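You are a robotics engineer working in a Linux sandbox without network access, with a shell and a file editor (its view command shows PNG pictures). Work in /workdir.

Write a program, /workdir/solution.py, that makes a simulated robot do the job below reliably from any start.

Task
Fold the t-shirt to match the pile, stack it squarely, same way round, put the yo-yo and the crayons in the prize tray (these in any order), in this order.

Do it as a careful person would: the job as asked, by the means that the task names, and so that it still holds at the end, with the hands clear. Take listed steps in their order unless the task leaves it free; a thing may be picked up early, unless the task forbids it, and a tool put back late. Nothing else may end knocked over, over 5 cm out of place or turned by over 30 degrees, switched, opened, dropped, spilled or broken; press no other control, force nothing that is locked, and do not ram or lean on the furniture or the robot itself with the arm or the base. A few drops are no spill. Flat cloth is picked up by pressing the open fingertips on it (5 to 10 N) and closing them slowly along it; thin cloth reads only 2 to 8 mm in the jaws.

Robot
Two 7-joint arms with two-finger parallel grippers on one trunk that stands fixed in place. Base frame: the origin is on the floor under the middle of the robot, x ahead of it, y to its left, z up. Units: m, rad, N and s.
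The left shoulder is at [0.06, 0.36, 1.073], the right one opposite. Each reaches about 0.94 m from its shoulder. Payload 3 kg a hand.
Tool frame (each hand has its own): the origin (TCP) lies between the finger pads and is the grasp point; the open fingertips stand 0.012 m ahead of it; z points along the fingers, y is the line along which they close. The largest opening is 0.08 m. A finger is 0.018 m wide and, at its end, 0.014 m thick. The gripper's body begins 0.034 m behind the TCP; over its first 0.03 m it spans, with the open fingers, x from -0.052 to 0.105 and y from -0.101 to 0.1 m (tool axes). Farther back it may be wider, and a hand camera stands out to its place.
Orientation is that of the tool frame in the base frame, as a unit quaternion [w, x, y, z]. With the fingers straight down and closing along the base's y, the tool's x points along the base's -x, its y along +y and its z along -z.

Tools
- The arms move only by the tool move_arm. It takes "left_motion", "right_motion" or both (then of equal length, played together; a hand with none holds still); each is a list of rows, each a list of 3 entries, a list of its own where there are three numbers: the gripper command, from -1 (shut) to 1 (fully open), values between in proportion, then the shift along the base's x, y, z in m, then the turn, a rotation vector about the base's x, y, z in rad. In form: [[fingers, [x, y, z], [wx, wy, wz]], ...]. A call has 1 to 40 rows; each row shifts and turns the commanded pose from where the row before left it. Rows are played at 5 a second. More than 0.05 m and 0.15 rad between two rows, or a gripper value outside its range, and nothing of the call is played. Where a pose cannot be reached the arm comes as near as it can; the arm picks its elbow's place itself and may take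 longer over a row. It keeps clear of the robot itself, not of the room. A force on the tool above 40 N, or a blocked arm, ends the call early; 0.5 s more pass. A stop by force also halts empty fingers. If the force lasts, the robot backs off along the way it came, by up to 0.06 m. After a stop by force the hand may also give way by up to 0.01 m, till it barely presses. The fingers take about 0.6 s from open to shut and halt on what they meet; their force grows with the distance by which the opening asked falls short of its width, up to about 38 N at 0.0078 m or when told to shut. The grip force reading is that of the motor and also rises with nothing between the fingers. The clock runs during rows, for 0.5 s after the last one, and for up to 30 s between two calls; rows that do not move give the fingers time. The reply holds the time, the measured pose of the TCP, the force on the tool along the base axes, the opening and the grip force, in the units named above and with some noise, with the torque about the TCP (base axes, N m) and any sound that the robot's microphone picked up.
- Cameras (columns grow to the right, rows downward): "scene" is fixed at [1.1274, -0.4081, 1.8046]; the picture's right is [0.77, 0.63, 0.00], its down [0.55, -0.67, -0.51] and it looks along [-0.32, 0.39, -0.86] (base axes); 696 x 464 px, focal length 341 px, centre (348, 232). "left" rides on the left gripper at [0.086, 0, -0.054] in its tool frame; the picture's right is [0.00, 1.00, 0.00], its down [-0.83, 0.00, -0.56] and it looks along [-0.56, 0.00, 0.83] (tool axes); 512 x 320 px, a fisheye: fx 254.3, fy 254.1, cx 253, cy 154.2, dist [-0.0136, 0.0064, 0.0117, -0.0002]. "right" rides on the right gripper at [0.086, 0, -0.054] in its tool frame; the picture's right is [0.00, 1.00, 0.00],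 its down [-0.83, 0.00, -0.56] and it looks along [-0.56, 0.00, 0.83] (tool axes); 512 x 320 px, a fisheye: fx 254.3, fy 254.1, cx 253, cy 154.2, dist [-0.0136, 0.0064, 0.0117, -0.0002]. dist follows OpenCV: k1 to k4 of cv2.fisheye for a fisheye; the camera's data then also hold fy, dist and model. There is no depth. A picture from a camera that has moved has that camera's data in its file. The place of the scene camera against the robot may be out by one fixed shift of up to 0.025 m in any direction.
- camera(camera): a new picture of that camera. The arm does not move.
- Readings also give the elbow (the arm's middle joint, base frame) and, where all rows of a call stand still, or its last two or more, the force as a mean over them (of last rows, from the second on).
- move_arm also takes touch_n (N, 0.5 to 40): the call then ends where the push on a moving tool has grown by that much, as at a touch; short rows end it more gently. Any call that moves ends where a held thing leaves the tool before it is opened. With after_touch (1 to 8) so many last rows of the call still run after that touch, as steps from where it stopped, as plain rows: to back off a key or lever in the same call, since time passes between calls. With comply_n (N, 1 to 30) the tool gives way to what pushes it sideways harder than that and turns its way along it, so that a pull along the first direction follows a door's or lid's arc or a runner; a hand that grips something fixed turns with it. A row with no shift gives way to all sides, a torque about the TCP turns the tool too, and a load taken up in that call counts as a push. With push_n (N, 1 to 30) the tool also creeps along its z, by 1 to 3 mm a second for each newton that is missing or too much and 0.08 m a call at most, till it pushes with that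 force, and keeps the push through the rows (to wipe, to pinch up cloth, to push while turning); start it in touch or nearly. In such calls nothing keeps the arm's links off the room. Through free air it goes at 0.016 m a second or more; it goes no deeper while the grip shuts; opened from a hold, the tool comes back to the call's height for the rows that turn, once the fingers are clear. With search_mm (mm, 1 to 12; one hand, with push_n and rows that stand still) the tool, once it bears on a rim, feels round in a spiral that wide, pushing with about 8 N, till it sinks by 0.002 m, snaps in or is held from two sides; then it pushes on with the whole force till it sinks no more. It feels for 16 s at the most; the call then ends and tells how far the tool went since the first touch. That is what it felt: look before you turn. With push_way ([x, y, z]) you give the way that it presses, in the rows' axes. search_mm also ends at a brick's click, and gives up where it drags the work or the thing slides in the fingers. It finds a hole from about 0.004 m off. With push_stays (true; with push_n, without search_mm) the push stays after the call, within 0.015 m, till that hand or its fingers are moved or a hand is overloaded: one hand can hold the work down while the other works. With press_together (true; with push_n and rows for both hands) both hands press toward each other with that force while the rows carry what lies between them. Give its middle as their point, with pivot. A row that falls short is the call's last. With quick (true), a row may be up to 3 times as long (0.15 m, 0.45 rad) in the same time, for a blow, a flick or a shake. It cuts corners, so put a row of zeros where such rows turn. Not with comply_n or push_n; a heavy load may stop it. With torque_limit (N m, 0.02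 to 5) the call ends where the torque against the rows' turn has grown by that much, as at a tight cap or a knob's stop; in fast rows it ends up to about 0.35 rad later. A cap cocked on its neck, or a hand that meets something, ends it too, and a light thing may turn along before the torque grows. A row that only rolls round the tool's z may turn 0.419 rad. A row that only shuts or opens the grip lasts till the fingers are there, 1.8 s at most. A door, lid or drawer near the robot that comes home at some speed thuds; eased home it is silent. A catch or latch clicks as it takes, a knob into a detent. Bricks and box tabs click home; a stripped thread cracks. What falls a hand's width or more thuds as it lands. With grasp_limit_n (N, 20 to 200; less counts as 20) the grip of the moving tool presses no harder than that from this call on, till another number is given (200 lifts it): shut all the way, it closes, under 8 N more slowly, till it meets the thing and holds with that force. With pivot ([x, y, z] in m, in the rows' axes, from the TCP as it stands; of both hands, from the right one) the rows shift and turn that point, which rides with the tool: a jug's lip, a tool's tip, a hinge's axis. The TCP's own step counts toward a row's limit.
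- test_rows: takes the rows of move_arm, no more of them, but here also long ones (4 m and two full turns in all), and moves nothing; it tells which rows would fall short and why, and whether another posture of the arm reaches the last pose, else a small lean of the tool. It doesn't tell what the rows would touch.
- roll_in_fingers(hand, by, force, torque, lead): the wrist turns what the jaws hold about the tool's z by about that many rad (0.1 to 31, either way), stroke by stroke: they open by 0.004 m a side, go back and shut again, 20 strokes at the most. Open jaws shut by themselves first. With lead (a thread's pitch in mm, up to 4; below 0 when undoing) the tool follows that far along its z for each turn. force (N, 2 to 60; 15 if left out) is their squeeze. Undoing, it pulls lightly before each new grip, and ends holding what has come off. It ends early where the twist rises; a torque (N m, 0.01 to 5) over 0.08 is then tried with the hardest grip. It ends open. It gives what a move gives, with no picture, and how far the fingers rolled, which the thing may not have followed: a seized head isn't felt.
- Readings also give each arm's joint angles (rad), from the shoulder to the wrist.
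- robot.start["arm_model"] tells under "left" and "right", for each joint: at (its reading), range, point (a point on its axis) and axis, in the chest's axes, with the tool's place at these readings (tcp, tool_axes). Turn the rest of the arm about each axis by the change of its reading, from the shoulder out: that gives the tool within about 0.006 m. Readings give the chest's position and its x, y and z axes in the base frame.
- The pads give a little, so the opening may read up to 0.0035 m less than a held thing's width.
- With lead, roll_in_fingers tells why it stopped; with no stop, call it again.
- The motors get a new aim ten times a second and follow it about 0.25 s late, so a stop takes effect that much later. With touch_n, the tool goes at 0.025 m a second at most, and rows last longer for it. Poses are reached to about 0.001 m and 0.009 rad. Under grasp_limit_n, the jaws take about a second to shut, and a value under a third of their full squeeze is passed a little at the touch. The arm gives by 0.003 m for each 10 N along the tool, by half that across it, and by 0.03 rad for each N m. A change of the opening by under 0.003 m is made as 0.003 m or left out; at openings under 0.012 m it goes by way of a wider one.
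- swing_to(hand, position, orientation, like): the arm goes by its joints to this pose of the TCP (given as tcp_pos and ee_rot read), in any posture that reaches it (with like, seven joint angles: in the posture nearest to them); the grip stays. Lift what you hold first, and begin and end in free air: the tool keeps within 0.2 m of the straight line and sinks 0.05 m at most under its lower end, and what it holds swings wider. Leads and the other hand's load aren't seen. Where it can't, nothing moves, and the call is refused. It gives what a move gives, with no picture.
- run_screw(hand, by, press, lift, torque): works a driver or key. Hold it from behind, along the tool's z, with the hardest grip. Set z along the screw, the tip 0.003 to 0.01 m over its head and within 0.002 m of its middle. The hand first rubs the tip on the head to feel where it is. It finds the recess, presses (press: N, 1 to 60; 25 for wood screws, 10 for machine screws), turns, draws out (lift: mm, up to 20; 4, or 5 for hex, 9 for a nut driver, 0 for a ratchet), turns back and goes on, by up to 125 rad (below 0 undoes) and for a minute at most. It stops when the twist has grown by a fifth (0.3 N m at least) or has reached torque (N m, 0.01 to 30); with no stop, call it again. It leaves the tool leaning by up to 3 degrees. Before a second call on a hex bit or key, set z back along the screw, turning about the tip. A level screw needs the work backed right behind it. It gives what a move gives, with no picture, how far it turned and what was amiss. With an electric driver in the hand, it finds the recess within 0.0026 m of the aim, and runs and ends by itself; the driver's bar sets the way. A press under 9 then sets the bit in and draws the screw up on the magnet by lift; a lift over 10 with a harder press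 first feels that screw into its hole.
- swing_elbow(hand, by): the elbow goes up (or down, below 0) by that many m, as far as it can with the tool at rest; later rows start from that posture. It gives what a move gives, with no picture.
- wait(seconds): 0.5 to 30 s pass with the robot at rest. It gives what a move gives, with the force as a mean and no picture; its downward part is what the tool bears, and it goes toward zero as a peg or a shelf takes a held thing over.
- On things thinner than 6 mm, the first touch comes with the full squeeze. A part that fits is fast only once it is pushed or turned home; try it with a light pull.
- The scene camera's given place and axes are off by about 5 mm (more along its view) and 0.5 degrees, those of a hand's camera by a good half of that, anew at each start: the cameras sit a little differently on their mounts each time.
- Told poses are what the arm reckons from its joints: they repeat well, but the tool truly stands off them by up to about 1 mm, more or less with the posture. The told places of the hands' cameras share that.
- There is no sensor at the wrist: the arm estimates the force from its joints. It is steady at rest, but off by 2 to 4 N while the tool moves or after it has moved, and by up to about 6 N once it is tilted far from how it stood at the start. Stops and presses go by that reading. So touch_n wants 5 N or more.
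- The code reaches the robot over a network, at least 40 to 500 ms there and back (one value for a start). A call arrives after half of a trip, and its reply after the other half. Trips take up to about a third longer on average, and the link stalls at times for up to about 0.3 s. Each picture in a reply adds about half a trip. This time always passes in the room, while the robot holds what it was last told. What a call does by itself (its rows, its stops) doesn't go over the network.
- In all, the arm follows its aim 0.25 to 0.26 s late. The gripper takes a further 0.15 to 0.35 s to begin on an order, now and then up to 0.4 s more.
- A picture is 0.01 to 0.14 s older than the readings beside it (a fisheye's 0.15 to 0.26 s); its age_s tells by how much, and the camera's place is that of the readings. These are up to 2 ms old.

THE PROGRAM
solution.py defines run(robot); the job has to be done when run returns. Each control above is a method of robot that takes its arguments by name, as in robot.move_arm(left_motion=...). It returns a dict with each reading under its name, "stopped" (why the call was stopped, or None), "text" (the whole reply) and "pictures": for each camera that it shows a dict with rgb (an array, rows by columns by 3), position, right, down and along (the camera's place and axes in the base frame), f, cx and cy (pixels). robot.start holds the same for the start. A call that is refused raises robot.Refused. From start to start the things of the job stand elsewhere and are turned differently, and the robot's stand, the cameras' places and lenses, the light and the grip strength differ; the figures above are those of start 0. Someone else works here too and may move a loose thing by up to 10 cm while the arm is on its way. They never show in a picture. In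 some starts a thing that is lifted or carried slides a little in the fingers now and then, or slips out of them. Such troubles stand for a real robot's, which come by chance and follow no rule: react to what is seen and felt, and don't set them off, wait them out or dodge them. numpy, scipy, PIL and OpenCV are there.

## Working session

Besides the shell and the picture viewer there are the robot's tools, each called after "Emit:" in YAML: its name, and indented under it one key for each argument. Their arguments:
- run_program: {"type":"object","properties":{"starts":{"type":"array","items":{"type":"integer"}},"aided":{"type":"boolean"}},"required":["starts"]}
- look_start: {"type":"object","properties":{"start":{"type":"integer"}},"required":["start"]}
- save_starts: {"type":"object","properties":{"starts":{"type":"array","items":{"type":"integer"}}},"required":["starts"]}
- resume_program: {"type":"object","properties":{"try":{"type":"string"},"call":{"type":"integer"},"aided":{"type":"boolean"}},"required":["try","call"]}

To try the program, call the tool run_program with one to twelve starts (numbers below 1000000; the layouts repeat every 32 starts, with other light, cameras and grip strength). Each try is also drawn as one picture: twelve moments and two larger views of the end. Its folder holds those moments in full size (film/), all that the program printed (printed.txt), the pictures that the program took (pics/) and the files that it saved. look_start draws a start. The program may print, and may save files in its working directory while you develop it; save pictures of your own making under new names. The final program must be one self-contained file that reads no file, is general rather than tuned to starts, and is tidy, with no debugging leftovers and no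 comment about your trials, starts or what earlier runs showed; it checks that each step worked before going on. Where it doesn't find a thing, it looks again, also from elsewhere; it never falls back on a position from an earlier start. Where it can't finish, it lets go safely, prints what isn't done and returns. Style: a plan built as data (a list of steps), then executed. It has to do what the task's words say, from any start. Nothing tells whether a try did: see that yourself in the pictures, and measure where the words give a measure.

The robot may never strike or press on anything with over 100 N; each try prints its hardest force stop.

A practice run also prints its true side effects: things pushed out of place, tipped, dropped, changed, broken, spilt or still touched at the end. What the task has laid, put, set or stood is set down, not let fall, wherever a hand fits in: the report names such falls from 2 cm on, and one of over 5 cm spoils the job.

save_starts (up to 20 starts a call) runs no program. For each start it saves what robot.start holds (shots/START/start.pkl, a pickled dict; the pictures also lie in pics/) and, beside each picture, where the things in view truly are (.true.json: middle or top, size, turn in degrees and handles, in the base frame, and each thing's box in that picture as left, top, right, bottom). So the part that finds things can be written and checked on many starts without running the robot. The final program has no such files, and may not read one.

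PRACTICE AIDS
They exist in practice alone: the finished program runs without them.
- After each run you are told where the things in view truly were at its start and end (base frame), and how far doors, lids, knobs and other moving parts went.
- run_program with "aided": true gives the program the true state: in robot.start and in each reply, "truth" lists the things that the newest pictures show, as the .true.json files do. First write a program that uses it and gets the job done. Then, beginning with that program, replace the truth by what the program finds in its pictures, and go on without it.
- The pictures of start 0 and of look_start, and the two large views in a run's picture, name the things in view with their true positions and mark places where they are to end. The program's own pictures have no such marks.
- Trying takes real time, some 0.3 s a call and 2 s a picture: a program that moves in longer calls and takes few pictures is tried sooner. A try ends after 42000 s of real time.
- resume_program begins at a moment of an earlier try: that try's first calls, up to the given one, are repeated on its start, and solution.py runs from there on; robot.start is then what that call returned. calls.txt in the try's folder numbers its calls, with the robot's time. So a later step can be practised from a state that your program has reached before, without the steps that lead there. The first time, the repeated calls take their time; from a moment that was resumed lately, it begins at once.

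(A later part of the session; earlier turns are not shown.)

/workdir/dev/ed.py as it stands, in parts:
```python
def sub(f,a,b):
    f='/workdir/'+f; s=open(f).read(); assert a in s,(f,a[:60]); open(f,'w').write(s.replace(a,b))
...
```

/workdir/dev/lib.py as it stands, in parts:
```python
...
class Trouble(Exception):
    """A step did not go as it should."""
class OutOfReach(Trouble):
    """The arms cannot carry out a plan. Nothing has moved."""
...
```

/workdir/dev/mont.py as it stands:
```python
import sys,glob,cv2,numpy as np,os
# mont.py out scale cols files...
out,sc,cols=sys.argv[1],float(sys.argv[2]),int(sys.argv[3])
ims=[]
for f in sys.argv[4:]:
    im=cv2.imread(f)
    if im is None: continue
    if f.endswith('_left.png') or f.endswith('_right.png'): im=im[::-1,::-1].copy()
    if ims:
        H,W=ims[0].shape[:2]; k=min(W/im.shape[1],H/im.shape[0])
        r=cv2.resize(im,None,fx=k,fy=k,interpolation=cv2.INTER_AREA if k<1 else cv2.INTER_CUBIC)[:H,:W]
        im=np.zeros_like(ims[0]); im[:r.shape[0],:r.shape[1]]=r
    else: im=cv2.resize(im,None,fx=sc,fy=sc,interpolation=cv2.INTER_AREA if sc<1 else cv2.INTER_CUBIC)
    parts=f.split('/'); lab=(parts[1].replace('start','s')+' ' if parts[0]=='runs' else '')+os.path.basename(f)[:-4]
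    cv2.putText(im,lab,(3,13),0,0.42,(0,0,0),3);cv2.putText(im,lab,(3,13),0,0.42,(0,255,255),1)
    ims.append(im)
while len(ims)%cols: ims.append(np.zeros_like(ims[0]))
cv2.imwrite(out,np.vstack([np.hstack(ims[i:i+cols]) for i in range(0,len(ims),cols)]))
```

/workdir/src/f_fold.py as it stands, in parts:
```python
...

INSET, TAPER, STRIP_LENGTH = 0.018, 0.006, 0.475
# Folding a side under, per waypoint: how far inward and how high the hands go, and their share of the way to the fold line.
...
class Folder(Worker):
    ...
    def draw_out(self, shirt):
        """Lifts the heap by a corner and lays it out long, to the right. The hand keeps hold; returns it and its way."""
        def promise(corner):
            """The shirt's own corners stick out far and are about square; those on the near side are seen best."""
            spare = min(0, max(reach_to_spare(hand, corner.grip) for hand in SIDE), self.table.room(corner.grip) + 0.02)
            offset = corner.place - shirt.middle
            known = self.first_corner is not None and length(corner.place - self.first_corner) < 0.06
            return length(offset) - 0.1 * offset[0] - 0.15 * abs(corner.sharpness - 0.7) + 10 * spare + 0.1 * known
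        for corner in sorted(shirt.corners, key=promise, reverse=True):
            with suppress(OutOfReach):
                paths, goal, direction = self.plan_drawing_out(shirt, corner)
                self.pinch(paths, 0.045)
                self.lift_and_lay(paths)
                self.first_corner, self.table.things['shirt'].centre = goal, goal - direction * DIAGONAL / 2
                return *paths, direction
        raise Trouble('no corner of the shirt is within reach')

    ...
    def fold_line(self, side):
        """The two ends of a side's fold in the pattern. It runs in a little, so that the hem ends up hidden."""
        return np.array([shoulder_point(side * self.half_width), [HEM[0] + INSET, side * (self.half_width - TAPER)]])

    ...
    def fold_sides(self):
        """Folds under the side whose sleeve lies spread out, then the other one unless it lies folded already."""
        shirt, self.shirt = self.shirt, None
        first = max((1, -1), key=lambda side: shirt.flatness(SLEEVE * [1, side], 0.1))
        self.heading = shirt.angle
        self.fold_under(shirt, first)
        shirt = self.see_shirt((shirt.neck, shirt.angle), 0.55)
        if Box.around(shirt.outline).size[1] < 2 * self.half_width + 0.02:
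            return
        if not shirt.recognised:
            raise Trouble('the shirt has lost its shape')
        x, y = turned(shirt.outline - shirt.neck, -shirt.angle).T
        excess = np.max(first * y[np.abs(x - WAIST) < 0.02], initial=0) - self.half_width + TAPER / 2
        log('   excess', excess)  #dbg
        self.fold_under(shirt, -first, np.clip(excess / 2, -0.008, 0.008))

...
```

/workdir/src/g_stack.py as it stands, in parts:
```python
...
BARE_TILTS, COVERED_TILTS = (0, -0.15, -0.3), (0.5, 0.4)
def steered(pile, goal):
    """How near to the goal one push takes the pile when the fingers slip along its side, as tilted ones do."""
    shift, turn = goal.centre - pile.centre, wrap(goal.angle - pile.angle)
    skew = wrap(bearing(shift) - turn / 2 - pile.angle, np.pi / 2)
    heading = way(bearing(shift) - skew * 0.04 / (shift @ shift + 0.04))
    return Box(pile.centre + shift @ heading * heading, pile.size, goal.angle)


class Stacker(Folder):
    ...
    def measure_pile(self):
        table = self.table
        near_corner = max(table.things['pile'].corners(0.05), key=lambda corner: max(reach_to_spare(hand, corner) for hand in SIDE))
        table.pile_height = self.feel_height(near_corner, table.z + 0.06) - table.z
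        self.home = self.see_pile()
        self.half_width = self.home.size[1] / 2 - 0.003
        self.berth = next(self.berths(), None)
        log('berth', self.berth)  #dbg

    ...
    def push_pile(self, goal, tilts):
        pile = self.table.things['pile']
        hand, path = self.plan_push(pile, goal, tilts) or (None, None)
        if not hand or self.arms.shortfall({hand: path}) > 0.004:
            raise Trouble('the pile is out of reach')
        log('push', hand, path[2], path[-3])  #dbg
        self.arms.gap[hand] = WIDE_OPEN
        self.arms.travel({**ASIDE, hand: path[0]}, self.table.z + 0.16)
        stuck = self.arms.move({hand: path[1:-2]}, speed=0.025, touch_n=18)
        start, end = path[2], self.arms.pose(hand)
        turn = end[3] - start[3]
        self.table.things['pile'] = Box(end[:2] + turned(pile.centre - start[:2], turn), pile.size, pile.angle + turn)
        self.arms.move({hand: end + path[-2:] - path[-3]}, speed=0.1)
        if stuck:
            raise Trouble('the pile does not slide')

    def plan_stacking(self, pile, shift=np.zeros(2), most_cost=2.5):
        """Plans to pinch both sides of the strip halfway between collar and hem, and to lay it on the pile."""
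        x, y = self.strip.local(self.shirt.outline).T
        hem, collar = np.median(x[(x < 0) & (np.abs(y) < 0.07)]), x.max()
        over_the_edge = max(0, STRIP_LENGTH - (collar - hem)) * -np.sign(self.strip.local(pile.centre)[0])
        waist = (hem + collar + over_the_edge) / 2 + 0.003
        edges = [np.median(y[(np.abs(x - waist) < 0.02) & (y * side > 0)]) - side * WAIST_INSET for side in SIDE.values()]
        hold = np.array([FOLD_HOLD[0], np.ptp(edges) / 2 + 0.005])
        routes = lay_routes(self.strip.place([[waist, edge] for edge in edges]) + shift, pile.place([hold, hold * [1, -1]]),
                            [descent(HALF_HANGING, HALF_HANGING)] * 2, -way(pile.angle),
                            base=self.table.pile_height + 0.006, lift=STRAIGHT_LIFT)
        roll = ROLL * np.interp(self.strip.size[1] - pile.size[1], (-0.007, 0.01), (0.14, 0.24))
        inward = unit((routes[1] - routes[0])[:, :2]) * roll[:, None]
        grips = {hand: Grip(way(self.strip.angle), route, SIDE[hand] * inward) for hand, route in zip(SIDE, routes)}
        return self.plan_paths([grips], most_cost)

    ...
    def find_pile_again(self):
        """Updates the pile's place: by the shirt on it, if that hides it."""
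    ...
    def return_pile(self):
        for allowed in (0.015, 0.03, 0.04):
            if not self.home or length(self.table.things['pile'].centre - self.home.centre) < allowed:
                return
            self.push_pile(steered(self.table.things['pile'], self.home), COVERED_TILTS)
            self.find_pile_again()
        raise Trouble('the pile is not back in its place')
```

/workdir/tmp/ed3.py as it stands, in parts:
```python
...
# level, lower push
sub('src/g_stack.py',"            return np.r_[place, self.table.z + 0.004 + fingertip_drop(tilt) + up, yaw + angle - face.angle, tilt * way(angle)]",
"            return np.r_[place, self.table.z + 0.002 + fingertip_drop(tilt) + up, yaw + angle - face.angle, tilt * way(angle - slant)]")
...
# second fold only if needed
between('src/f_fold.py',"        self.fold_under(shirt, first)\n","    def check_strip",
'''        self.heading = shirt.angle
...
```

```bash
cd /workdir && python3 - <<'E'
import sys; sys.path.insert(0,'dev')
from ed import *
sub('src/f_fold.py',"INSET, TAPER, STRIP_LENGTH = 0.018, 0.006, 0.475","INSET, STRIP_LENGTH = 0.018, 0.475")
sub('src/f_fold.py','''"""The two ends of a side's fold in the pattern. It runs in a little, so that the hem ends up hidden."""''','''"""The two ends of a side's fold in the pattern."""''')
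sub('src/f_fold.py',"side * (self.half_width - TAPER)]])","side * self.half_width]])")
sub('src/f_fold.py'," - self.half_width + TAPER / 2"," - self.half_width")
sub('src/g_stack.py',"self.home.size[1] / 2 - 0.003","self.home.size[1] / 2 - 0.0055")
sub('src/g_stack.py',"(-0.007, 0.01), (0.14, 0.24))","(-0.007, 0.01), (0.19, 0.27))")
sub('src/g_stack.py',"raise Trouble('the pile is out of reach')","raise OutOfReach('the pile is out of reach')")
sub('src/g_stack.py','''            self.push_pile(steered(self.table.things['pile'], self.home), COVERED_TILTS)
            self.find_pile_again()
''','''            with suppress(OutOfReach):
                self.push_pile(steered(self.table.things['pile'], self.home), COVERED_TILTS)
                self.find_pile_again()
''')
E
cat src/h_toys.py; cat src/d_table.py
```

```text
# ---------------------------------------------------------------- the toys

TOY_FORCE, TOY_GRIP = 20, 0.018
# A toy is set down on the tray's floor, or let go just over it where the rim is in the way of a far-leaning hand.
TRAY_FLOORS = (0.004, 0.012, 0.02)
CARRY_HEIGHT = 0.042
LIFTED = np.array([0, 0, CARRY_HEIGHT, 0, 0, 0])


def is_round(toy):
    return toy.size[0] < 1.3 * toy.size[1]


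def rim_of(toy):
    """Points round a toy, from its middle."""
    return way(np.arange(8) * np.pi / 4) * toy.size[1] / 2 if is_round(toy) else along_edges(toy.corners(), 0.02) - toy.centre


def strain(hand, position, lean):
    """The cost of reaching beyond what is easy; it is over 1 for what is out of reach."""
    return 4 * overstretch(hand, position, lean) + 10 * (overstretch(hand, position, lean, UTMOST_STRETCH) > 0)


class Job(Stacker):
    def locate(self, name, picture):
        """Updates a thing's place from a picture that shows the whole of it."""
        view = picture.from_above(self.table.z + 0.7 * HEIGHT[name])
        found = [blob for blob in things_in(view, name, self.table.from_edge > -0.02)[:1] if wholly_seen(blob, view)]
        if found:
            self.table.things[name] = Box.around(GRID[found[0]])
            log('   found', name, self.table.things[name]); draw(self, picture, None, along_edges(self.table.things[name].corners(), 0.008), 0.7 * HEIGHT[name], self.table.things[name].centre, (150, 120))  #dbg
        return bool(found)

    def find(self, name):
        last, extent = self.table.things[name].centre, self.table.extent
        sweep = [(extent.place(extent.size * share), 0.55) for share in product((0.1, -0.2), (0.25, 0, -0.25))]
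        for target, height in [(last, 0.32), (last + [0.05, 0], 0.55), *sweep]:
            if self.locate(name, self.look(target, height)):
                if length(self.table.things[name].centre - target) > 0.04 or height > 0.4:
                    self.locate(name, self.look(self.table.things[name].centre, 0.32))
                return self.table.things[name]
        raise Trouble(f'the {name} is not in sight')

    def grasps(self, name, hand):
        """The best ways to take the toy across its width, one for each tilt of the hand: (cost, tilt, pose).

        A hand that leans far out may also take it short of its middle."""
        toy, found = self.table.things[name], []
        closings = way(np.arange(0, np.pi, np.pi / 12) if is_round(toy) else np.array([toy.angle + np.pi / 2]))
        yaws = np.concatenate([yaws_for(hand, toy.centre, closing) for closing in closings])
        for tilt, short in [*product(np.arange(-0.7, 0.45, 0.1), [0]), *product((-0.7, -0.6, -0.45), [0.25 * toy.size[0] - 0.003])]:
            poses = [np.r_[toy.centre + short * way(yaw), self.table.z + TOY_GRIP, yaw, tilt * way(yaw)] for yaw in yaws]
            costs = [strain(hand, pose[:3], pose[4:]) + 10 * self.table.clash(pose, WIDE_OPEN, [name])
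                     + 0.004 * abs(pose[3] - middle_yaw(hand, pose)) for pose in poses]
            if min(costs) < 1:
                found.append((min(costs) + 0.03 * abs(tilt) + short, tilt, poses[np.argmin(costs)]))
        return found

    def plan_carry(self, name, places, misfit, floors=(0,)):
        """The best (cost, hand, pose to take, pose to put) for moving a toy to one of the places, keeping it level.

        misfit(places, rim) rates the places, given the outline of the toy and the fingers about its middle.
        The floors are the heights at which it may be let go."""
        toy, plans = self.table.things[name], []
        for hand in SIDE:
            for (cost, tilt, take), twist in product(self.grasps(name, hand), np.arange(-2.55, 2.6, 0.15)):
                yaw = middle_yaw(hand, places.mean(0)) + twist
                put = np.r_[turned(take[:2] - toy.centre, yaw - take[3]), take[2], yaw, tilt * way(yaw)]
                fingers = Box(put[:2], np.array([0.022, toy.size[1] + 0.04]), yaw).corners()
                fits = cost + misfit(places, np.vstack([turned(rim_of(toy), yaw - take[3]), fingers])) + 0.002 * abs(yaw - take[3])
                fits += 10 * (np.abs(yaw - middle_yaw(hand, places)) > YAW_PLAY)
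                for floor in floors:
                    shifts = at_height(places, floor)
                    costs = fits + 3 * (floor - floors[0]) + strain(hand, put[:3] + shifts, put[4:])
                    best = np.argsort(costs)[:25]
                    if costs[best[0]] < min([1] + [plan[0] for plan in plans]):
                        costs = costs[best] + 20 * self.table.clash(put, toy.size[1] + 0.008, [name], shifts[best])
                        plans.append((costs.min(), hand, take, put + np.pad(shifts[best[costs.argmin()]], (0, 3))))
        return min(plans, key=lambda plan: plan[0], default=None)

    def draw_nearer(self, name):
        """Presses the fingertips lightly on a toy that cannot be taken where it lies, and slides it toward the robot."""
        arms, table, toy = self.arms, self.table, self.table.things[name]
        hand = min(SIDE, key=lambda hand: length(toy.centre - SHOULDER[hand][:2]))
        outward, middle = bearing(toy.centre - SHOULDER[hand][:2]), middle_yaw(hand, toy.centre)
        spots = toy.centre + np.vstack([[0, 0], rim_of(Box(toy.centre, toy.size - 0.03, toy.angle))])

        def cost(pose):
            barred = table.clash(pose, 0, [name]) > 0 or abs(pose[3] - middle) > YAW_PLAY
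            return strain(hand, pose[:3], pose[4:]) + 10 * barred + length(pose[:2] - toy.centre) + 0.1 * length(pose[4:] - 0.7 * way(outward))
        press = min((np.r_[spot, table.z + HEIGHT[name] + fingertip_drop(tilt), middle + wrap(angle + np.pi - middle), tilt * way(angle)]
                     for spot, tilt, angle in product(spots, (0.55, 0.7, 0.82), angles_about(outward, 0.6))), key=cost)
        pulls = at_height(-0.11 * way(angles_about(outward, 0.6)), 0)
        pull = max(pulls, key=lambda pull: min(0.06, table.room(toy.centre + np.outer((0.5, 1), pull[:2]), [name]).min())
                   - 5 * table.clash(press, 0, [name], np.outer((0.5, 1), pull)).max())
        log('draw_nearer', name, hand, press, pull)  #dbg
        if cost(press) > 1:
            raise OutOfReach(f'no hand gets at the {name}')
        arms.gap[hand] = 0.015
        arms.travel({**ASIDE, hand: shifted(hand, press, [0, 0, 0.02])}, table.z + 0.14)
        if not arms.move({hand: press - [0, 0, 0.008, 0, 0, 0]}, speed=0.008, touch_n=5):
            raise Trouble(f'the fingers did not meet the {name}')
        arms.move({hand: arms.pose(hand) + np.pad(pull, (0, 3))}, speed=0.04, push_n=5, push_way=[0, 0, -1])
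        arms.move({hand: arms.pose(hand) + LIFTED}, speed=0.1)
        toy.centre = toy.centre + pull[:2]

    def way_between(self, name, hand, take, put):
        """Poses low over the table from one place to another, by way of a point that keeps hand and toy off other things."""
        vias = np.vstack([(take + put)[:2] / 2, GRID[::16, ::16][self.table.from_edge[::16, ::16] > 0.03]])
        costs, poses = 0.01 * (length(vias - take[:2]) + length(vias - put[:2])), []
        for share in np.linspace(0, 1, 13):
            pose = take + share * (put - take) + LIFTED
            pose[4:] = turned(take[4:], pose[3] - take[3])
            shifts = at_height((vias - vias[0]) * (1 - abs(2 * share - 1)), 0)
            places = pose[:3] + shifts
            costs += self.table.clash(pose, WIDE_OPEN, [name], shifts - [0, 0, 0.01]) + 3 * overstretch(hand, places, pose[4:])
            for cloth in ['pile'] if self.on_pile else ['pile', 'shirt']:
                costs += np.maximum(0.055 - self.table.things[cloth].outside(places[:, :2]), 0)
            poses.append(pose + np.pad(shifts, ((0, 0), (0, 3))))
        return np.array(poses)[:, costs.argmin()]

    def check_grip(self, name, hand):
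        if abs(self.arms.width(hand) - self.table.things[name].size[1]) > 0.015 or 'left the tool' in self.arms.reading['text']:
            raise Trouble(f'the {name} is not in the jaws')

    def set_down(self, name, hand, put):
        """Lowers the hand. Where it meets something, it tries again a little nearer to the tray's middle."""
        arms, tray = self.arms, self.table.things['tray']
        inward = -np.sign(tray.local(put[:2]))
        for nudge in np.array([[0, 0], [0.007, 0.007], [0.007, -0.007]]):
            spot = put + np.pad(turned(nudge * inward, tray.angle), (0, 4))
            if nudge.any():
                arms.move({hand: [arms.pose(hand) + LIFTED / 4, spot + LIFTED]}, speed=0.05)
            arms.move({hand: spot - [0, 0, 0.001, 0, 0, 0]}, speed=0.012, touch_n=7)
            if arms.pose(hand)[2] < put[2] + 0.012:
                return True
            self.check_grip(name, hand)
        return False

    def carry(self, name, hand, take, put):
        arms, toy = self.arms, self.table.things[name]
        log('carry', name, hand, take, put)  #dbg
        arms.gap[hand] = WIDE_OPEN
        arms.travel({**ASIDE, hand: shifted(hand, take, -0.06 * tool_axes(take)[:, 2])}, self.table.z + 0.14)
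        arms.move({hand: take}, speed=0.02, touch_n=10)
        view = arms.picture(hand).from_above(take[2])
        between = view['seen'] & (length(GRID - toy.centre) < 0.02)
        log('   between', between.sum(), view['table'][between].sum())  #dbg
        if length((arms.pose(hand) - take)[:3]) > 0.006 or (view['table'] & between).sum() > 0.6 * between.sum():
            raise Trouble(f'the {name} is not between the fingers')
        arms.jaws([hand], 0, grasp_limit_n=TOY_FORCE)
        self.check_grip(name, hand)
        arms.move({hand: self.way_between(name, hand, take, put)}, speed=0.15, ease=2)
        self.check_grip(name, hand)
        if not self.set_down(name, hand, put):
            arms.move({hand: self.way_between(name, hand, put, take)}, speed=0.15, ease=2)
            raise Trouble(f'something is in the way of the {name}')
        arms.jaws([hand], arms.width(hand) + 0.01)
        arms.move({hand: arms.pose(hand) + 1.5 * LIFTED}, speed=0.1)
        turn = put[3] - take[3]
        self.table.things[name] = Box(put[:2] + turned(toy.centre - take[:2], turn), toy.size, toy.angle + turn)

    def put_in_tray(self, name):
        """The first toy has to leave room for the second. Where no hand reaches both a toy and the tray, the toy is
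        passed on by way of the table."""
        others, shifted_in_tray = [self.table.things[other] for other in TOYS if other != name], False
        for _ in range(6):
            tray, toy = self.find('tray'), self.find(name)
            nearest = max(SIDE, key=lambda hand: reach_to_spare(hand, tray.centre))
            nooks, is_first = tray.corners(0.042), any(tray.outside(other.centre) > 0 for other in others)
            remote = 4 * np.maximum(0.03 - reach_to_spare(nearest, nooks), 0)

            def room_left(outlines):
                return length(outlines[..., None, :] - nooks).min(-2)

            def in_tray(spots, rim):
                outline = spots[:, None] + rim
                margins = [tray.size[i] / 2 - 0.005 - np.abs(tray.local(outline)[..., i]).max(1) for i in (0, 1)]
                margins = np.array(margins + [other.outside(outline).min(1) for other in others])
                hogging = np.min(np.interp(room_left(outline), (0, 0.047, 0.06), (0.24, 0.006, 0)) + remote - remote.min(), -1)
                return (10 * np.maximum(0.003 - margins, 0) + np.maximum(0.011 - margins, 0)).sum(0) + is_first * hogging

            def on_table(spots, rim):
                spare = np.minimum(self.table.room(spots, [name]), reach_to_spare(nearest, spots, UPRIGHT_REACH))
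                return 3 * np.maximum(0.13 - spare, 0) + 0.02 * length(spots - tray.centre)
            inside = tray.outside(toy.centre) < -0.012
            if inside and (shifted_in_tray or not is_first or room_left(toy.centre + rim_of(toy)).max() > 0.036):
                return
            plan = self.plan_carry(name, GRID[::2, ::2][tray.outside(GRID[::2, ::2]) < -0.02], in_tray, TRAY_FLOORS)
            hard_to_take = reach_to_spare(nearest, toy.centre, UPRIGHT_REACH) < 0.08 or self.table.room(toy.centre, [name]) < 0.08
            if hard_to_take and not inside and (not plan or plan[0] > 0.08):
                plan = self.plan_carry(name, GRID[::8, ::8][self.table.from_edge[::8, ::8] > 0.1], on_table)
            log('plan', plan)  #dbg
            shifted_in_tray = inside
            if plan:
                self.carry(name, *plan[1:])
            elif inside:
                return
            elif hard_to_take:
                self.draw_nearer(name)
            else:
                raise OutOfReach('the tray is out of reach')
        raise Trouble(f'the {name} is not in the tray')

    def check_tray(self):
        tray = self.find('tray')
        for name in TOYS:
            if tray.outside(self.find(name).centre) > -0.01:
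                raise Trouble(f'the {name} is not in the tray')

    def back_off(self):
        """Sets down what the hands hold and takes them away."""
        arms = self.arms
        for hand in SIDE:
            if not arms.gap[hand] and arms.width(hand) > 0.025:
                arms.touch_down(hand, arms.pose(hand)[2] - self.table.z - 0.015)
        holding = [hand for hand in SIDE if not arms.gap[hand] and arms.pose(hand)[2] > self.table.z + 0.1]
        if holding:
            arms.move({hand: shifted(hand, arms.pose(hand), [0, 0, self.table.z + 0.09 - arms.pose(hand)[2]]) for hand in holding}, speed=0.12)
        if shut := [hand for hand in SIDE if not arms.gap[hand]]:
            self.let_go(shut)

    def clear_work_area(self):
        """Moves aside any toy that lies where the shirt is to be spread."""
        _, neck, angle = self.lay_site(('right', 'left'), self.fold_line(-1), self.table.things['pile'].centre, TOYS)
        area, heap = Box.around(neck + turned(PATTERN, angle), angle), self.table.things['shirt']
        lane = Box.around(np.vstack([self.home.corners(), (self.berth or self.home).corners()]))
        places = GRID[::8, ::8][self.table.from_edge[::8, ::8] > 0.05]
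        places = places[np.minimum(heap.outside(places), lane.outside(places)) > 0.08]
        for name in 3 * TOYS:
            if area.outside(self.table.things[name].corners()).min() < 0.04:
                toy = self.find(name)

                def misfit(spots, rim):
                    outline = spots[:, None] + rim
                    return (np.maximum(0.12 - area.outside(outline).min(1), 0) + 0.03 * length(spots - toy.centre)
                            + 3 * np.maximum(0.035 - self.table.room(outline, [name]).min(1), 0))
                plan = self.plan_carry(name, places, misfit)
                log('park', name, area, plan)  #dbg
                if plan and area.outside(plan[3][:2]) > area.outside(toy.centre) + 0.02:
                    self.carry(name, *plan[1:])

    def withdraw(self):
        self.arms.travel(ASIDE, self.table.z + 0.2 if self.table else LOOKOUT['left'][2])
# ---------------------------------------------------------------- what is on the table

TOYS = ('crayons', 'yo-yo')
HEIGHT = {'yo-yo': 0.032, 'crayons': 0.02, 'tray': 0.03}
LEAST_AREA = {'yo-yo': 0.0012, 'crayons': 0.0015, 'tray': 0.01, 'cloth': 0.012}


def things_in(view, kind, region):
    """The blobs of one kind within a region, with their prints and highlights filled in."""
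    mask = view[kind] & region
    if kind != 'cloth':
        mask = ~opened(~mask, 0.015)
    return blobs(opened(ndimage.binary_fill_holes(mask), 1.5 * CELL), LEAST_AREA[kind])


def wholly_seen(blob, view):
    return view['seen'][depth(blob) > -0.008].all()


def gripper_skin(gap):
    """Points on the fingers and on the gripper's body, in the tool's axes."""
    fingers = product((-0.011, 0.011), np.outer((1, -1), (gap / 2, gap / 2 + 0.016)).ravel(), (FINGERTIP,))
    body = product(np.linspace(-0.052, 0.105, 12), np.linspace(-0.1, 0.1, 11), (-0.034, -0.1))
    return np.array([*fingers, *body])


class Table:
    """The table top and the things on it, from pictures taken high above it."""

    def __init__(self, pictures, z):
        self.pictures, self.z = pictures, z
        views = [picture.from_above(z) for picture in pictures]
        bare, seen = (np.sum([view[kind] for view in views], 0) for kind in ('table', 'seen'))
        found = blobs(opened(bare > seen / 2, 0.01), 0.1)
        if not found:
            raise Trouble('no table in sight')
        self.extent = Box.around(GRID[found[0]]).facing(0)
        beyond = self.extent.outside(GRID)
        self.top = hull(blobs(opened((bare > 0) & (beyond < 0), 0.01), 0.1)[0])
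        self.things = {}
        for picture in pictures:
            self.note(picture, picture.from_above(z + 0.02))
        known = np.any([view[kind] for view in views for kind in LEAST_AREA], 0)
        unknown = (beyond < -0.01) & ~known & (bare == 0) & (seen > 0)
        self.from_edge = depth(self.top)
        standing = [hull(blob) for blob in blobs(opened(unknown, 0.025), 0.015) if self.from_edge[blob].max() > 0.03]
        self.from_fixtures = -depth(np.any([np.zeros_like(unknown), *standing], 0))
        self.fixtures = self.from_fixtures < 0  #dbg
        self.pile_height, self.pile_topping = 0.06, 0

    def note(self, picture, view):
        """Keeps, for each thing, the sighting from most nearly above it."""
        found = [(kind, blob) for kind in HEIGHT for blob in things_in(view, kind, self.top)[:1]]
        for blob in things_in(view, 'cloth', self.top)[:2]:
            square = blob.sum() * CELL ** 2 > 0.85 * Box.around(GRID[blob]).size.prod()
            found.append(('pile' if square else 'shirt', blob))
        for name, blob in found:
            box = Box.around(GRID[blob])
            box.slant = length(box.centre - picture.position[:2]) + (not wholly_seen(blob, view))
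            if name not in self.things or box.slant < self.things[name].slant:
                self.things[name] = box

    def room(self, points, ignore=()):
        """How far each point is from the table's edge and from the things on it."""
        gaps = [box.outside(points) - 0.02 * (name == 'pile') for name, box in self.things.items() if name != 'shirt' and name not in ignore]
        return np.min([sample(self.from_edge, points), sample(self.from_fixtures, points), *gaps], 0)

    def relief(self, points, ignore=()):
        """How high things stand at each point."""
        heights = [np.clip(3.2 * (0.005 - sample(self.from_fixtures, points)), 0, 0.3)]
        for name, height in {**HEIGHT, 'pile': self.pile_height + self.pile_topping}.items():
            if name in self.things and name not in ignore:
                beyond = self.things[name].outside(points[..., :2])
                heights.append(height * ((beyond < 0.003) & ((beyond > -0.008) | (name != 'tray'))))
        return np.max(heights, 0)

    def clash(self, pose, gap, ignore=(), shifts=np.zeros(3)):
        """How deep the gripper would stand in things, at the pose or at each shift from it."""
        skin = gripper_skin(gap) @ tool_axes(pose).T + pose[:3] + shifts[..., None, :]
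        heights = self.relief(skin, ignore)
        return np.max((self.z + heights - skin[..., 2]) * (heights > 0), -1, initial=0)

    def best_site(self, cloth, holds, angles, near, ignore=(), extra_cost=None):
        """Where a piece of work fits: the cloth's points on free table, each hold (hand, point, reach) within reach.

        The angles come in order of preference. Returns the misfit, and the place and angle of the work's axes."""
        origins = GRID[::6, ::6][self.from_edge[::6, ::6] > -0.1]
        sites = []
        for angle in angles:
            cramped = np.maximum(0.025 - self.room(origins[:, None] + turned(cloth, angle), ignore), 0)
            misfit = cramped.max(1) + 60 * cramped.max(1) ** 2 + 3 * cramped.mean(1)
            misfit += 0.02 * length(origins + turned(cloth.mean(0), angle) - near) + 0.02 * abs(angle - angles[0])
            if extra_cost:
                misfit += extra_cost(origins, angle)
            for hand, point, reach in holds:
                places = origins + turned(point, angle)
                spare = reach_to_spare(hand, places, reach)
                misfit += (1.5 if reach == RAISED_REACH else 5) * np.maximum(0.01 - spare, 0) + 0.15 * np.maximum(0.07 - spare, 0)
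                if reach != RAISED_REACH:
                    misfit += (6 if reach == FAR_HAND_REACH else 2) * np.maximum(0.08 - sample(self.from_fixtures, places), 0)
                    misfit += sum(0.3 * np.maximum(0.1 - self.things[toy].outside(places), 0) for toy in TOYS if toy not in ignore)
            sites.append((misfit.min(), origins[misfit.argmin()], angle))
        return min(sites, key=lambda site: site[0])


def angles_about(angle, play, step=0.15):
    return angle + np.array(sorted(np.arange(-round(play / step), round(play / step) + 1) * step, key=abs))
```

```bash
cd /workdir && ls runs/033_start228 | tail -30; grep -n "STEP put" -A60 runs/033_start228/log.txt | cut -c1-220 | tail -70; cat dev/t_tray.py
```

```text
p032_right.png
p033_right.pkl
p033_right.png
p034_right.pkl
p034_right.png
p035_right.pkl
p035_right.png
p036_right.pkl
p036_right.png
p037_right.pkl
p037_right.png
p038_right.pkl
p038_right.png
p039_right.pkl
p039_right.png
p040_right.pkl
p040_right.png
p041_right.pkl
p041_right.png
pics
printed.txt
s009.png
s011.png
s013.png
s015.png
s017.png
s021.png
s023.png
s025.png
solution.py
167-125 travel     t=330.5 r=2371 l [ 0.683  0.335  0.821 -1.575 -0.005 -0.2  ] F[-1.2, 0.9, -0.7] w79.4 q[-0.5  0.7  0.6  1.9 -0.2  0.6 -1.5] r [ 0.42  -0.58   1.25  -0.006 -0.2    0.003] F[-0.4, -0.3, -0.4] w80.2 q[-0.
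168-126 carry      t=334.1 r=2374 l [ 0.683  0.324  0.763 -1.569  0.003 -0.201] F[-1.8, 1.4, -0.5] w79.4 q[-0.5  0.8  0.5  1.9 -0.3  0.5 -1.4]  
169-127 p028_left
170-   between 208 8
171-128 carry      t=336.7 r=2378 l [ 0.683  0.324  0.763 -1.569  0.003 -0.201] F[-1.9, 1.4, -0.6] w39.5 q[-0.5  0.8  0.5  1.9 -0.3  0.5 -1.4]  
172-129 carry      t=343.0 r=2387 l [ 0.54  -0.24   0.805 -1.549  0.006 -0.197] F[-0.5, 2.4, -1.0] w39.5 q[ 0.6  1.   0.4  1.3 -0.3  0.7 -0.5]  
173-130 set_down   t=347.4 r=2393 l [ 0.54  -0.24   0.763 -1.549  0.008 -0.198] F[-1.8, 2.4, 3.4] w39.5 q[ 0.6  1.1  0.4  1.3 -0.3  0.7 -0.5]  
174-131 carry      t=348.3 r=2394 l [ 0.54  -0.24   0.761 -1.549  0.002 -0.198] F[-1.3, 0.0, -1.2] w49.8 q[ 0.6  1.1  0.4  1.3 -0.3  0.7 -0.5]  
175-132 carry      t=349.7 r=2395 l [ 0.54  -0.24   0.823 -1.549  0.002 -0.198] F[-0.7, 1.3, -0.8] w49.8 q[ 0.6  1.   0.4  1.3 -0.3  0.7 -0.5]  
176-133 travel     t=355.4 r=2400 l [ 0.42   0.58   1.251  0.004 -0.196 -0.   ] F[-1.1, 0.0, -1.4] w49.8 q[-0.4 -0.3 -0.   1.9 -0.1  1.7 -0.5] r [ 0.742 -0.447  0.988  0.006 -0.33  -0.001] F[0.6, 0.2, -0.2] w80.2 q[-0.1 
177-134 p029_right
178-   found tray Box(centre=array([ 0.691, -0.449]), size=array([0.176, 0.125]), angle=np.float64(1.3487143913868074))
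179-135 travel     t=358.0 r=2404 l [ 0.42   0.579  1.25   0.002 -0.196  0.002] F[-1.3, 0.5, -1.3] w49.8 q[-0.4 -0.3 -0.   1.9 -0.1  1.7 -0.5] r [ 0.601 -0.241  0.983  0.    -0.368  0.002] F[-1.0, -0.8, 0.4] w80.2 q[0.1 
180-136 p030_right
181-   found crayons Box(centre=array([ 0.536, -0.246]), size=array([0.092, 0.043]), angle=np.float64(1.5707963267948966))
182-plan (np.float64(0.023909645990197615), 'right', array([ 0.536, -0.246,  0.763,  1.571, -0.   , -0.   ]), array([ 0.685, -0.485,  0.767,  2.595,  0.   , -0.   ]))
183-carry crayons right [ 0.536 -0.246  0.763  1.571 -0.    -0.   ] [ 0.685 -0.485  0.767  2.595  0.    -0.   ]
184-137 travel     t=363.8 r=2411 l [ 0.42   0.581  1.25  -0.004 -0.202  0.002] F[-0.9, 0.1, -1.0] w49.8 q[-0.4 -0.3 -0.   1.9 -0.1  1.7 -0.5] r [ 0.536 -0.245  0.822  1.569 -0.    -0.003] F[0.1, 1.4, 0.0] w80.2 q[ 0.   
185-138 carry      t=367.4 r=2414 r [ 0.536 -0.247  0.762  1.569  0.001 -0.004] F[-0.2, 1.8, 1.7] w80.2 q[ 0.1  0.5  0.1  2.4 -0.2  0.3 -1.2]  
186-139 p031_right
187-   between 168 33
188-140 carry      t=370.1 r=2417 r [ 0.536 -0.247  0.762  1.569  0.001 -0.001] F[0.1, 1.8, 1.6] w39.5 q[ 0.1  0.5  0.1  2.4 -0.2  0.3 -1.2]  
189-141 carry      t=373.9 r=2423 r [ 0.684 -0.486  0.808  2.589  0.001  0.004] F[-0.7, 0.3, -0.5] w39.5 q[-0.5  0.7  0.3  1.9 -0.3  0.7 -2.6]  
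190-142 set_down   t=377.2 r=2428 r [ 0.685 -0.485  0.784  2.597 -0.004  0.001] F[0.4, 0.0, 0.1] w39.5 q[-0.5  0.7  0.3  1.8 -0.3  0.6 -2.6] stopped in row 14 (right hand): the force on the tool changed by as mu 
191-143 set_down   t=378.6 r=2430 r [ 0.68  -0.477  0.809  2.595 -0.002  0.001] F[-0.9, 0.8, 0.5] w39.5 q[-0.5  0.7  0.3  1.9 -0.3  0.7 -2.6]  
192-144 set_down   t=382.3 r=2435 r [ 0.68  -0.477  0.778  2.595  0.001  0.002] F[-0.1, 1.0, 0.6] w39.5 q[-0.5  0.7  0.3  1.9 -0.4  0.6 -2.6] stopped in row 16 (right hand): the force on the tool changed by as mu 
193-145 carry      t=383.4 r=2437 r [ 0.68  -0.477  0.779  2.595  0.001  0.002] F[-0.2, 1.0, 1.0] w49.8 q[-0.5  0.7  0.3  1.9 -0.4  0.6 -2.6]  
194-146 carry      t=384.8 r=2438 r [ 0.679 -0.477  0.842  2.597  0.002  0.001] F[-0.5, -0.1, 0.0] w49.8 q[-0.5  0.6  0.4  1.9 -0.3  0.7 -2.6]  
195-147 travel     t=390.2 r=2442 l [ 0.42   0.581  1.25  -0.004 -0.202  0.002] F[-1.9, 2.2, -1.2] w49.8 q[-0.4 -0.3 -0.   1.9 -0.1  1.7 -0.5] r [ 0.743 -0.447  0.986  0.    -0.336  0.002] F[-0.4, -0.4, 1.1] w79.4 q[-0.1
196-148 p032_right
197-   found tray Box(centre=array([ 0.691, -0.449]), size=array([0.176, 0.124]), angle=np.float64(1.3499676749957987))
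198-149 travel     t=391.7 r=2444 l [ 0.42   0.58   1.25   0.006 -0.194 -0.001] F[-1.1, 2.6, 0.1] w49.8 q[-0.4 -0.3 -0.   1.9 -0.1  1.7 -0.5] r [ 0.736 -0.483  0.987  0.002 -0.327  0.002] F[0.6, -0.4, 0.0] w79.4 q[-0.1  
199-150 p033_right
200-   found crayons Box(centre=array([ 0.668, -0.476]), size=array([0.1  , 0.046]), angle=np.float64(2.622446483597025))
201:STEP put the yo-yo in the tray
202-151 travel     t=393.3 r=2446 l [ 0.42   0.581  1.25  -0.002 -0.202  0.002] F[-1.9, 1.6, -1.0] w49.8 q[-0.4 -0.3 -0.   1.9 -0.1  1.7 -0.5] r [ 0.742 -0.447  0.986  0.002 -0.327 -0.   ] F[-0.2, -0.2, 0.2] w79.4 q[-0.1
203-152 p034_right
204-   found tray Box(centre=array([ 0.691, -0.449]), size=array([0.176, 0.124]), angle=np.float64(1.347319693923933))
205-153 travel     t=395.2 r=2449 l [ 0.419  0.58   1.251 -0.002 -0.202  0.002] F[-1.6, 1.0, -2.0] w49.8 q[-0.4 -0.3 -0.   1.9 -0.1  1.7 -0.5] r [ 0.797 -0.412  1.008 -0.    -0.05  -0.002] F[-1.1, -0.6, 0.7] w79.4 q[-0.1
206-154 p035_right
207-   found yo-yo Box(centre=array([ 0.817, -0.424]), size=array([0.055, 0.047]), angle=np.float64(3.141592653589793))
208-plan (np.float64(0.0007663773960724721), 'right', array([ 0.817, -0.424,  0.763,  0.524, -0.   , -0.   ]), array([ 0.705, -0.42 ,  0.767,  0.495, -0.   , -0.   ]))
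209-carry yo-yo right [ 0.817 -0.424  0.763  0.524 -0.    -0.   ] [ 0.705 -0.42   0.767  0.495 -0.    -0.   ]
210-155 travel     t=398.8 r=2453 l [ 0.42   0.579  1.25   0.002 -0.196 -0.006] F[-2.1, 0.1, 0.2] w49.8 q[-0.4 -0.3 -0.   1.9 -0.1  1.7 -0.5] r [ 0.818 -0.424  0.823  0.52   0.001 -0.002] F[-1.3, 0.1, 0.6] w79.4 q[-0.1  
211-156 carry      t=402.6 r=2457 r [ 0.818 -0.424  0.761  0.52   0.001 -0.002] F[-0.6, 0.0, 0.5] w79.4 q[-0.1  1.1  0.1  1.1 -0.1  0.9 -0.6]  
212-157 p036_right
213-   between 162 0
214-158 carry      t=405.1 r=2460 r [ 0.818 -0.424  0.761  0.52   0.001 -0.002] F[-0.5, -0.1, 0.5] w54.0 q[-0.1  1.1  0.1  1.1 -0.1  0.9 -0.6]  
215-159 carry      t=408.9 r=2465 r [ 0.704 -0.421  0.809  0.503 -0.001  0.006] F[1.2, 0.4, -0.6] w54.0 q[-0.2  0.7  0.1  1.8 -0.1  0.7 -0.6]  
216-160 set_down   t=413.1 r=2471 r [ 0.706 -0.421  0.766  0.493 -0.003 -0.003] F[-1.2, 1.1, 0.2] w54.0 q[-0.1  0.8  0.1  1.8 -0.1  0.6 -0.5]  
217-161 carry      t=414.3 r=2472 r [ 0.706 -0.421  0.766  0.493 -0.003 -0.003] F[-1.1, 1.3, 0.7] w63.8 q[-0.1  0.8  0.1  1.8 -0.1  0.6 -0.5]  
218-162 carry      t=415.6 r=2473 r [ 0.705 -0.42   0.828  0.493 -0.003 -0.003] F[-1.0, 0.8, -1.5] w63.8 q[-0.1  0.6  0.1  1.8 -0.1  0.7 -0.5]  
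219-163 travel     t=418.0 r=2475 l [ 0.421  0.58   1.25   0.002 -0.196  0.004] F[-1.1, 0.2, -2.1] w49.8 q[-0.4 -0.3 -0.   1.9 -0.1  1.7 -0.5] r [ 0.743 -0.447  0.986  0.    -0.33  -0.002] F[-0.6, 0.6, 0.5] w79.8 q[-0.1 
220-164 p037_right
221-   found tray Box(centre=array([ 0.691, -0.449]), size=array([0.175, 0.124]), angle=np.float64(1.3521273654817985))
222-165 travel     t=419.5 r=2477 l [ 0.42   0.581  1.25   0.002 -0.206 -0.004] F[-1.4, 0.4, -0.4] w49.8 q[-0.4 -0.3 -0.   1.9 -0.1  1.7 -0.5] r [ 0.747 -0.418  0.989  0.    -0.289 -0.002] F[-0.1, -0.4, -0.2] w79.8 q[-0.
223-166 p038_right
224-   found yo-yo Box(centre=array([ 0.707, -0.424]), size=array([0.055, 0.052]), angle=np.float64(3.141592653589793))
225-STEP see that both toys lie in the tray
226-167 travel     t=421.1 r=2479 l [ 0.42   0.579  1.251 -0.006 -0.196  0.005] F[-1.8, 0.3, -2.9] w49.8 q[-0.4 -0.3 -0.   1.9 -0.1  1.7 -0.5] r [ 0.741 -0.448  0.987 -0.    -0.327  0.004] F[-2.8, -0.6, 0.3] w79.8 q[-0.1
227-168 p039_right
228-   found tray Box(centre=array([ 0.691, -0.449]), size=array([0.176, 0.124]), angle=np.float64(1.3499676749957987))
229-169 travel     t=422.6 r=2481 l [ 0.42   0.581  1.25   0.002 -0.198 -0.006] F[-1.3, 1.5, -1.1] w49.8 q[-0.4 -0.3 -0.   1.9 -0.1  1.7 -0.5] r [ 0.729 -0.475  0.983 -0.    -0.368  0.   ] F[-0.4, -0.1, -0.2] w79.8 q[-0.
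230-170 p040_right
231-   found crayons Box(centre=array([ 0.668, -0.477]), size=array([0.1  , 0.046]), angle=np.float64(2.6011730862304447))
232-171 travel     t=424.4 r=2484 l [ 0.42   0.58   1.25   0.004 -0.196  0.004] F[-1.0, 1.1, -1.3] w49.8 q[-0.4 -0.3 -0.   1.9 -0.1  1.7 -0.5] r [ 0.749 -0.421  0.99  -0.002 -0.291  0.002] F[-1.3, 0.1, 0.2] w79.8 q[-0.1 
233-172 p041_right
234-   found yo-yo Box(centre=array([ 0.705, -0.425]), size=array([0.055, 0.05 ]), angle=np.float64(3.141592653589793))
235-STEP take the hands away
236-173 travel     t=427.9 r=2487 l [ 0.42   0.58   1.25  -0.006 -0.206  0.005] F[-1.7, 2.1, -1.2] w49.8 q[-0.4 -0.3 -0.   1.9 -0.1  1.7 -0.5] r [ 0.419 -0.58   1.249 -0.006 -0.202 -0.001] F[-1.1, 1.3, 0.3] w79.8 q[-0.3 
import sys,glob,re,pickle
sys.path.insert(0,'/workdir/dev')
from lib import *
d='/workdir/runs/'+sys.argv[1]; t=open(d+'/log.txt').read(); z=float(re.search(r'table z (\S+)',t)[1]); name=sys.argv[2]
for m in re.finditer(r'p\d\d\d_\w+|STEP.*|DO .*|draw_out.*|^push.*|fold_under .',t,re.M):
    n=m[0]
    if not re.match(r'p\d',n): print(n[:90]); continue
    v=Picture(pickle.load(open(f'{d}/{n}.pkl','rb'))).from_above(z+.02)
    for b in things_in(v,name,v['seen'])[:1]: print('  ',n,Box.around(GRID[b]).centre,round(Box.around(GRID[b]).angle,2),wholly_seen(b,v))
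```

```bash
cd /workdir && d=runs/033_start228; python3 dev/mont.py tmp/m.png 1 3 $d/p029_right.png $d/p030_right.png $d/p031_right.png $d/p033_right.png $d/p036_right.png $d/p040_right.png; ls $d/film | head -20
```

```text
00_0s.png
01_27s.png
02_57s.png
03_84s.png
04_102s.png
05_134s.png
06_158s.png
07_191s.png
08_234s.png
09_294s.png
10_355s.png
11_428s.png
```

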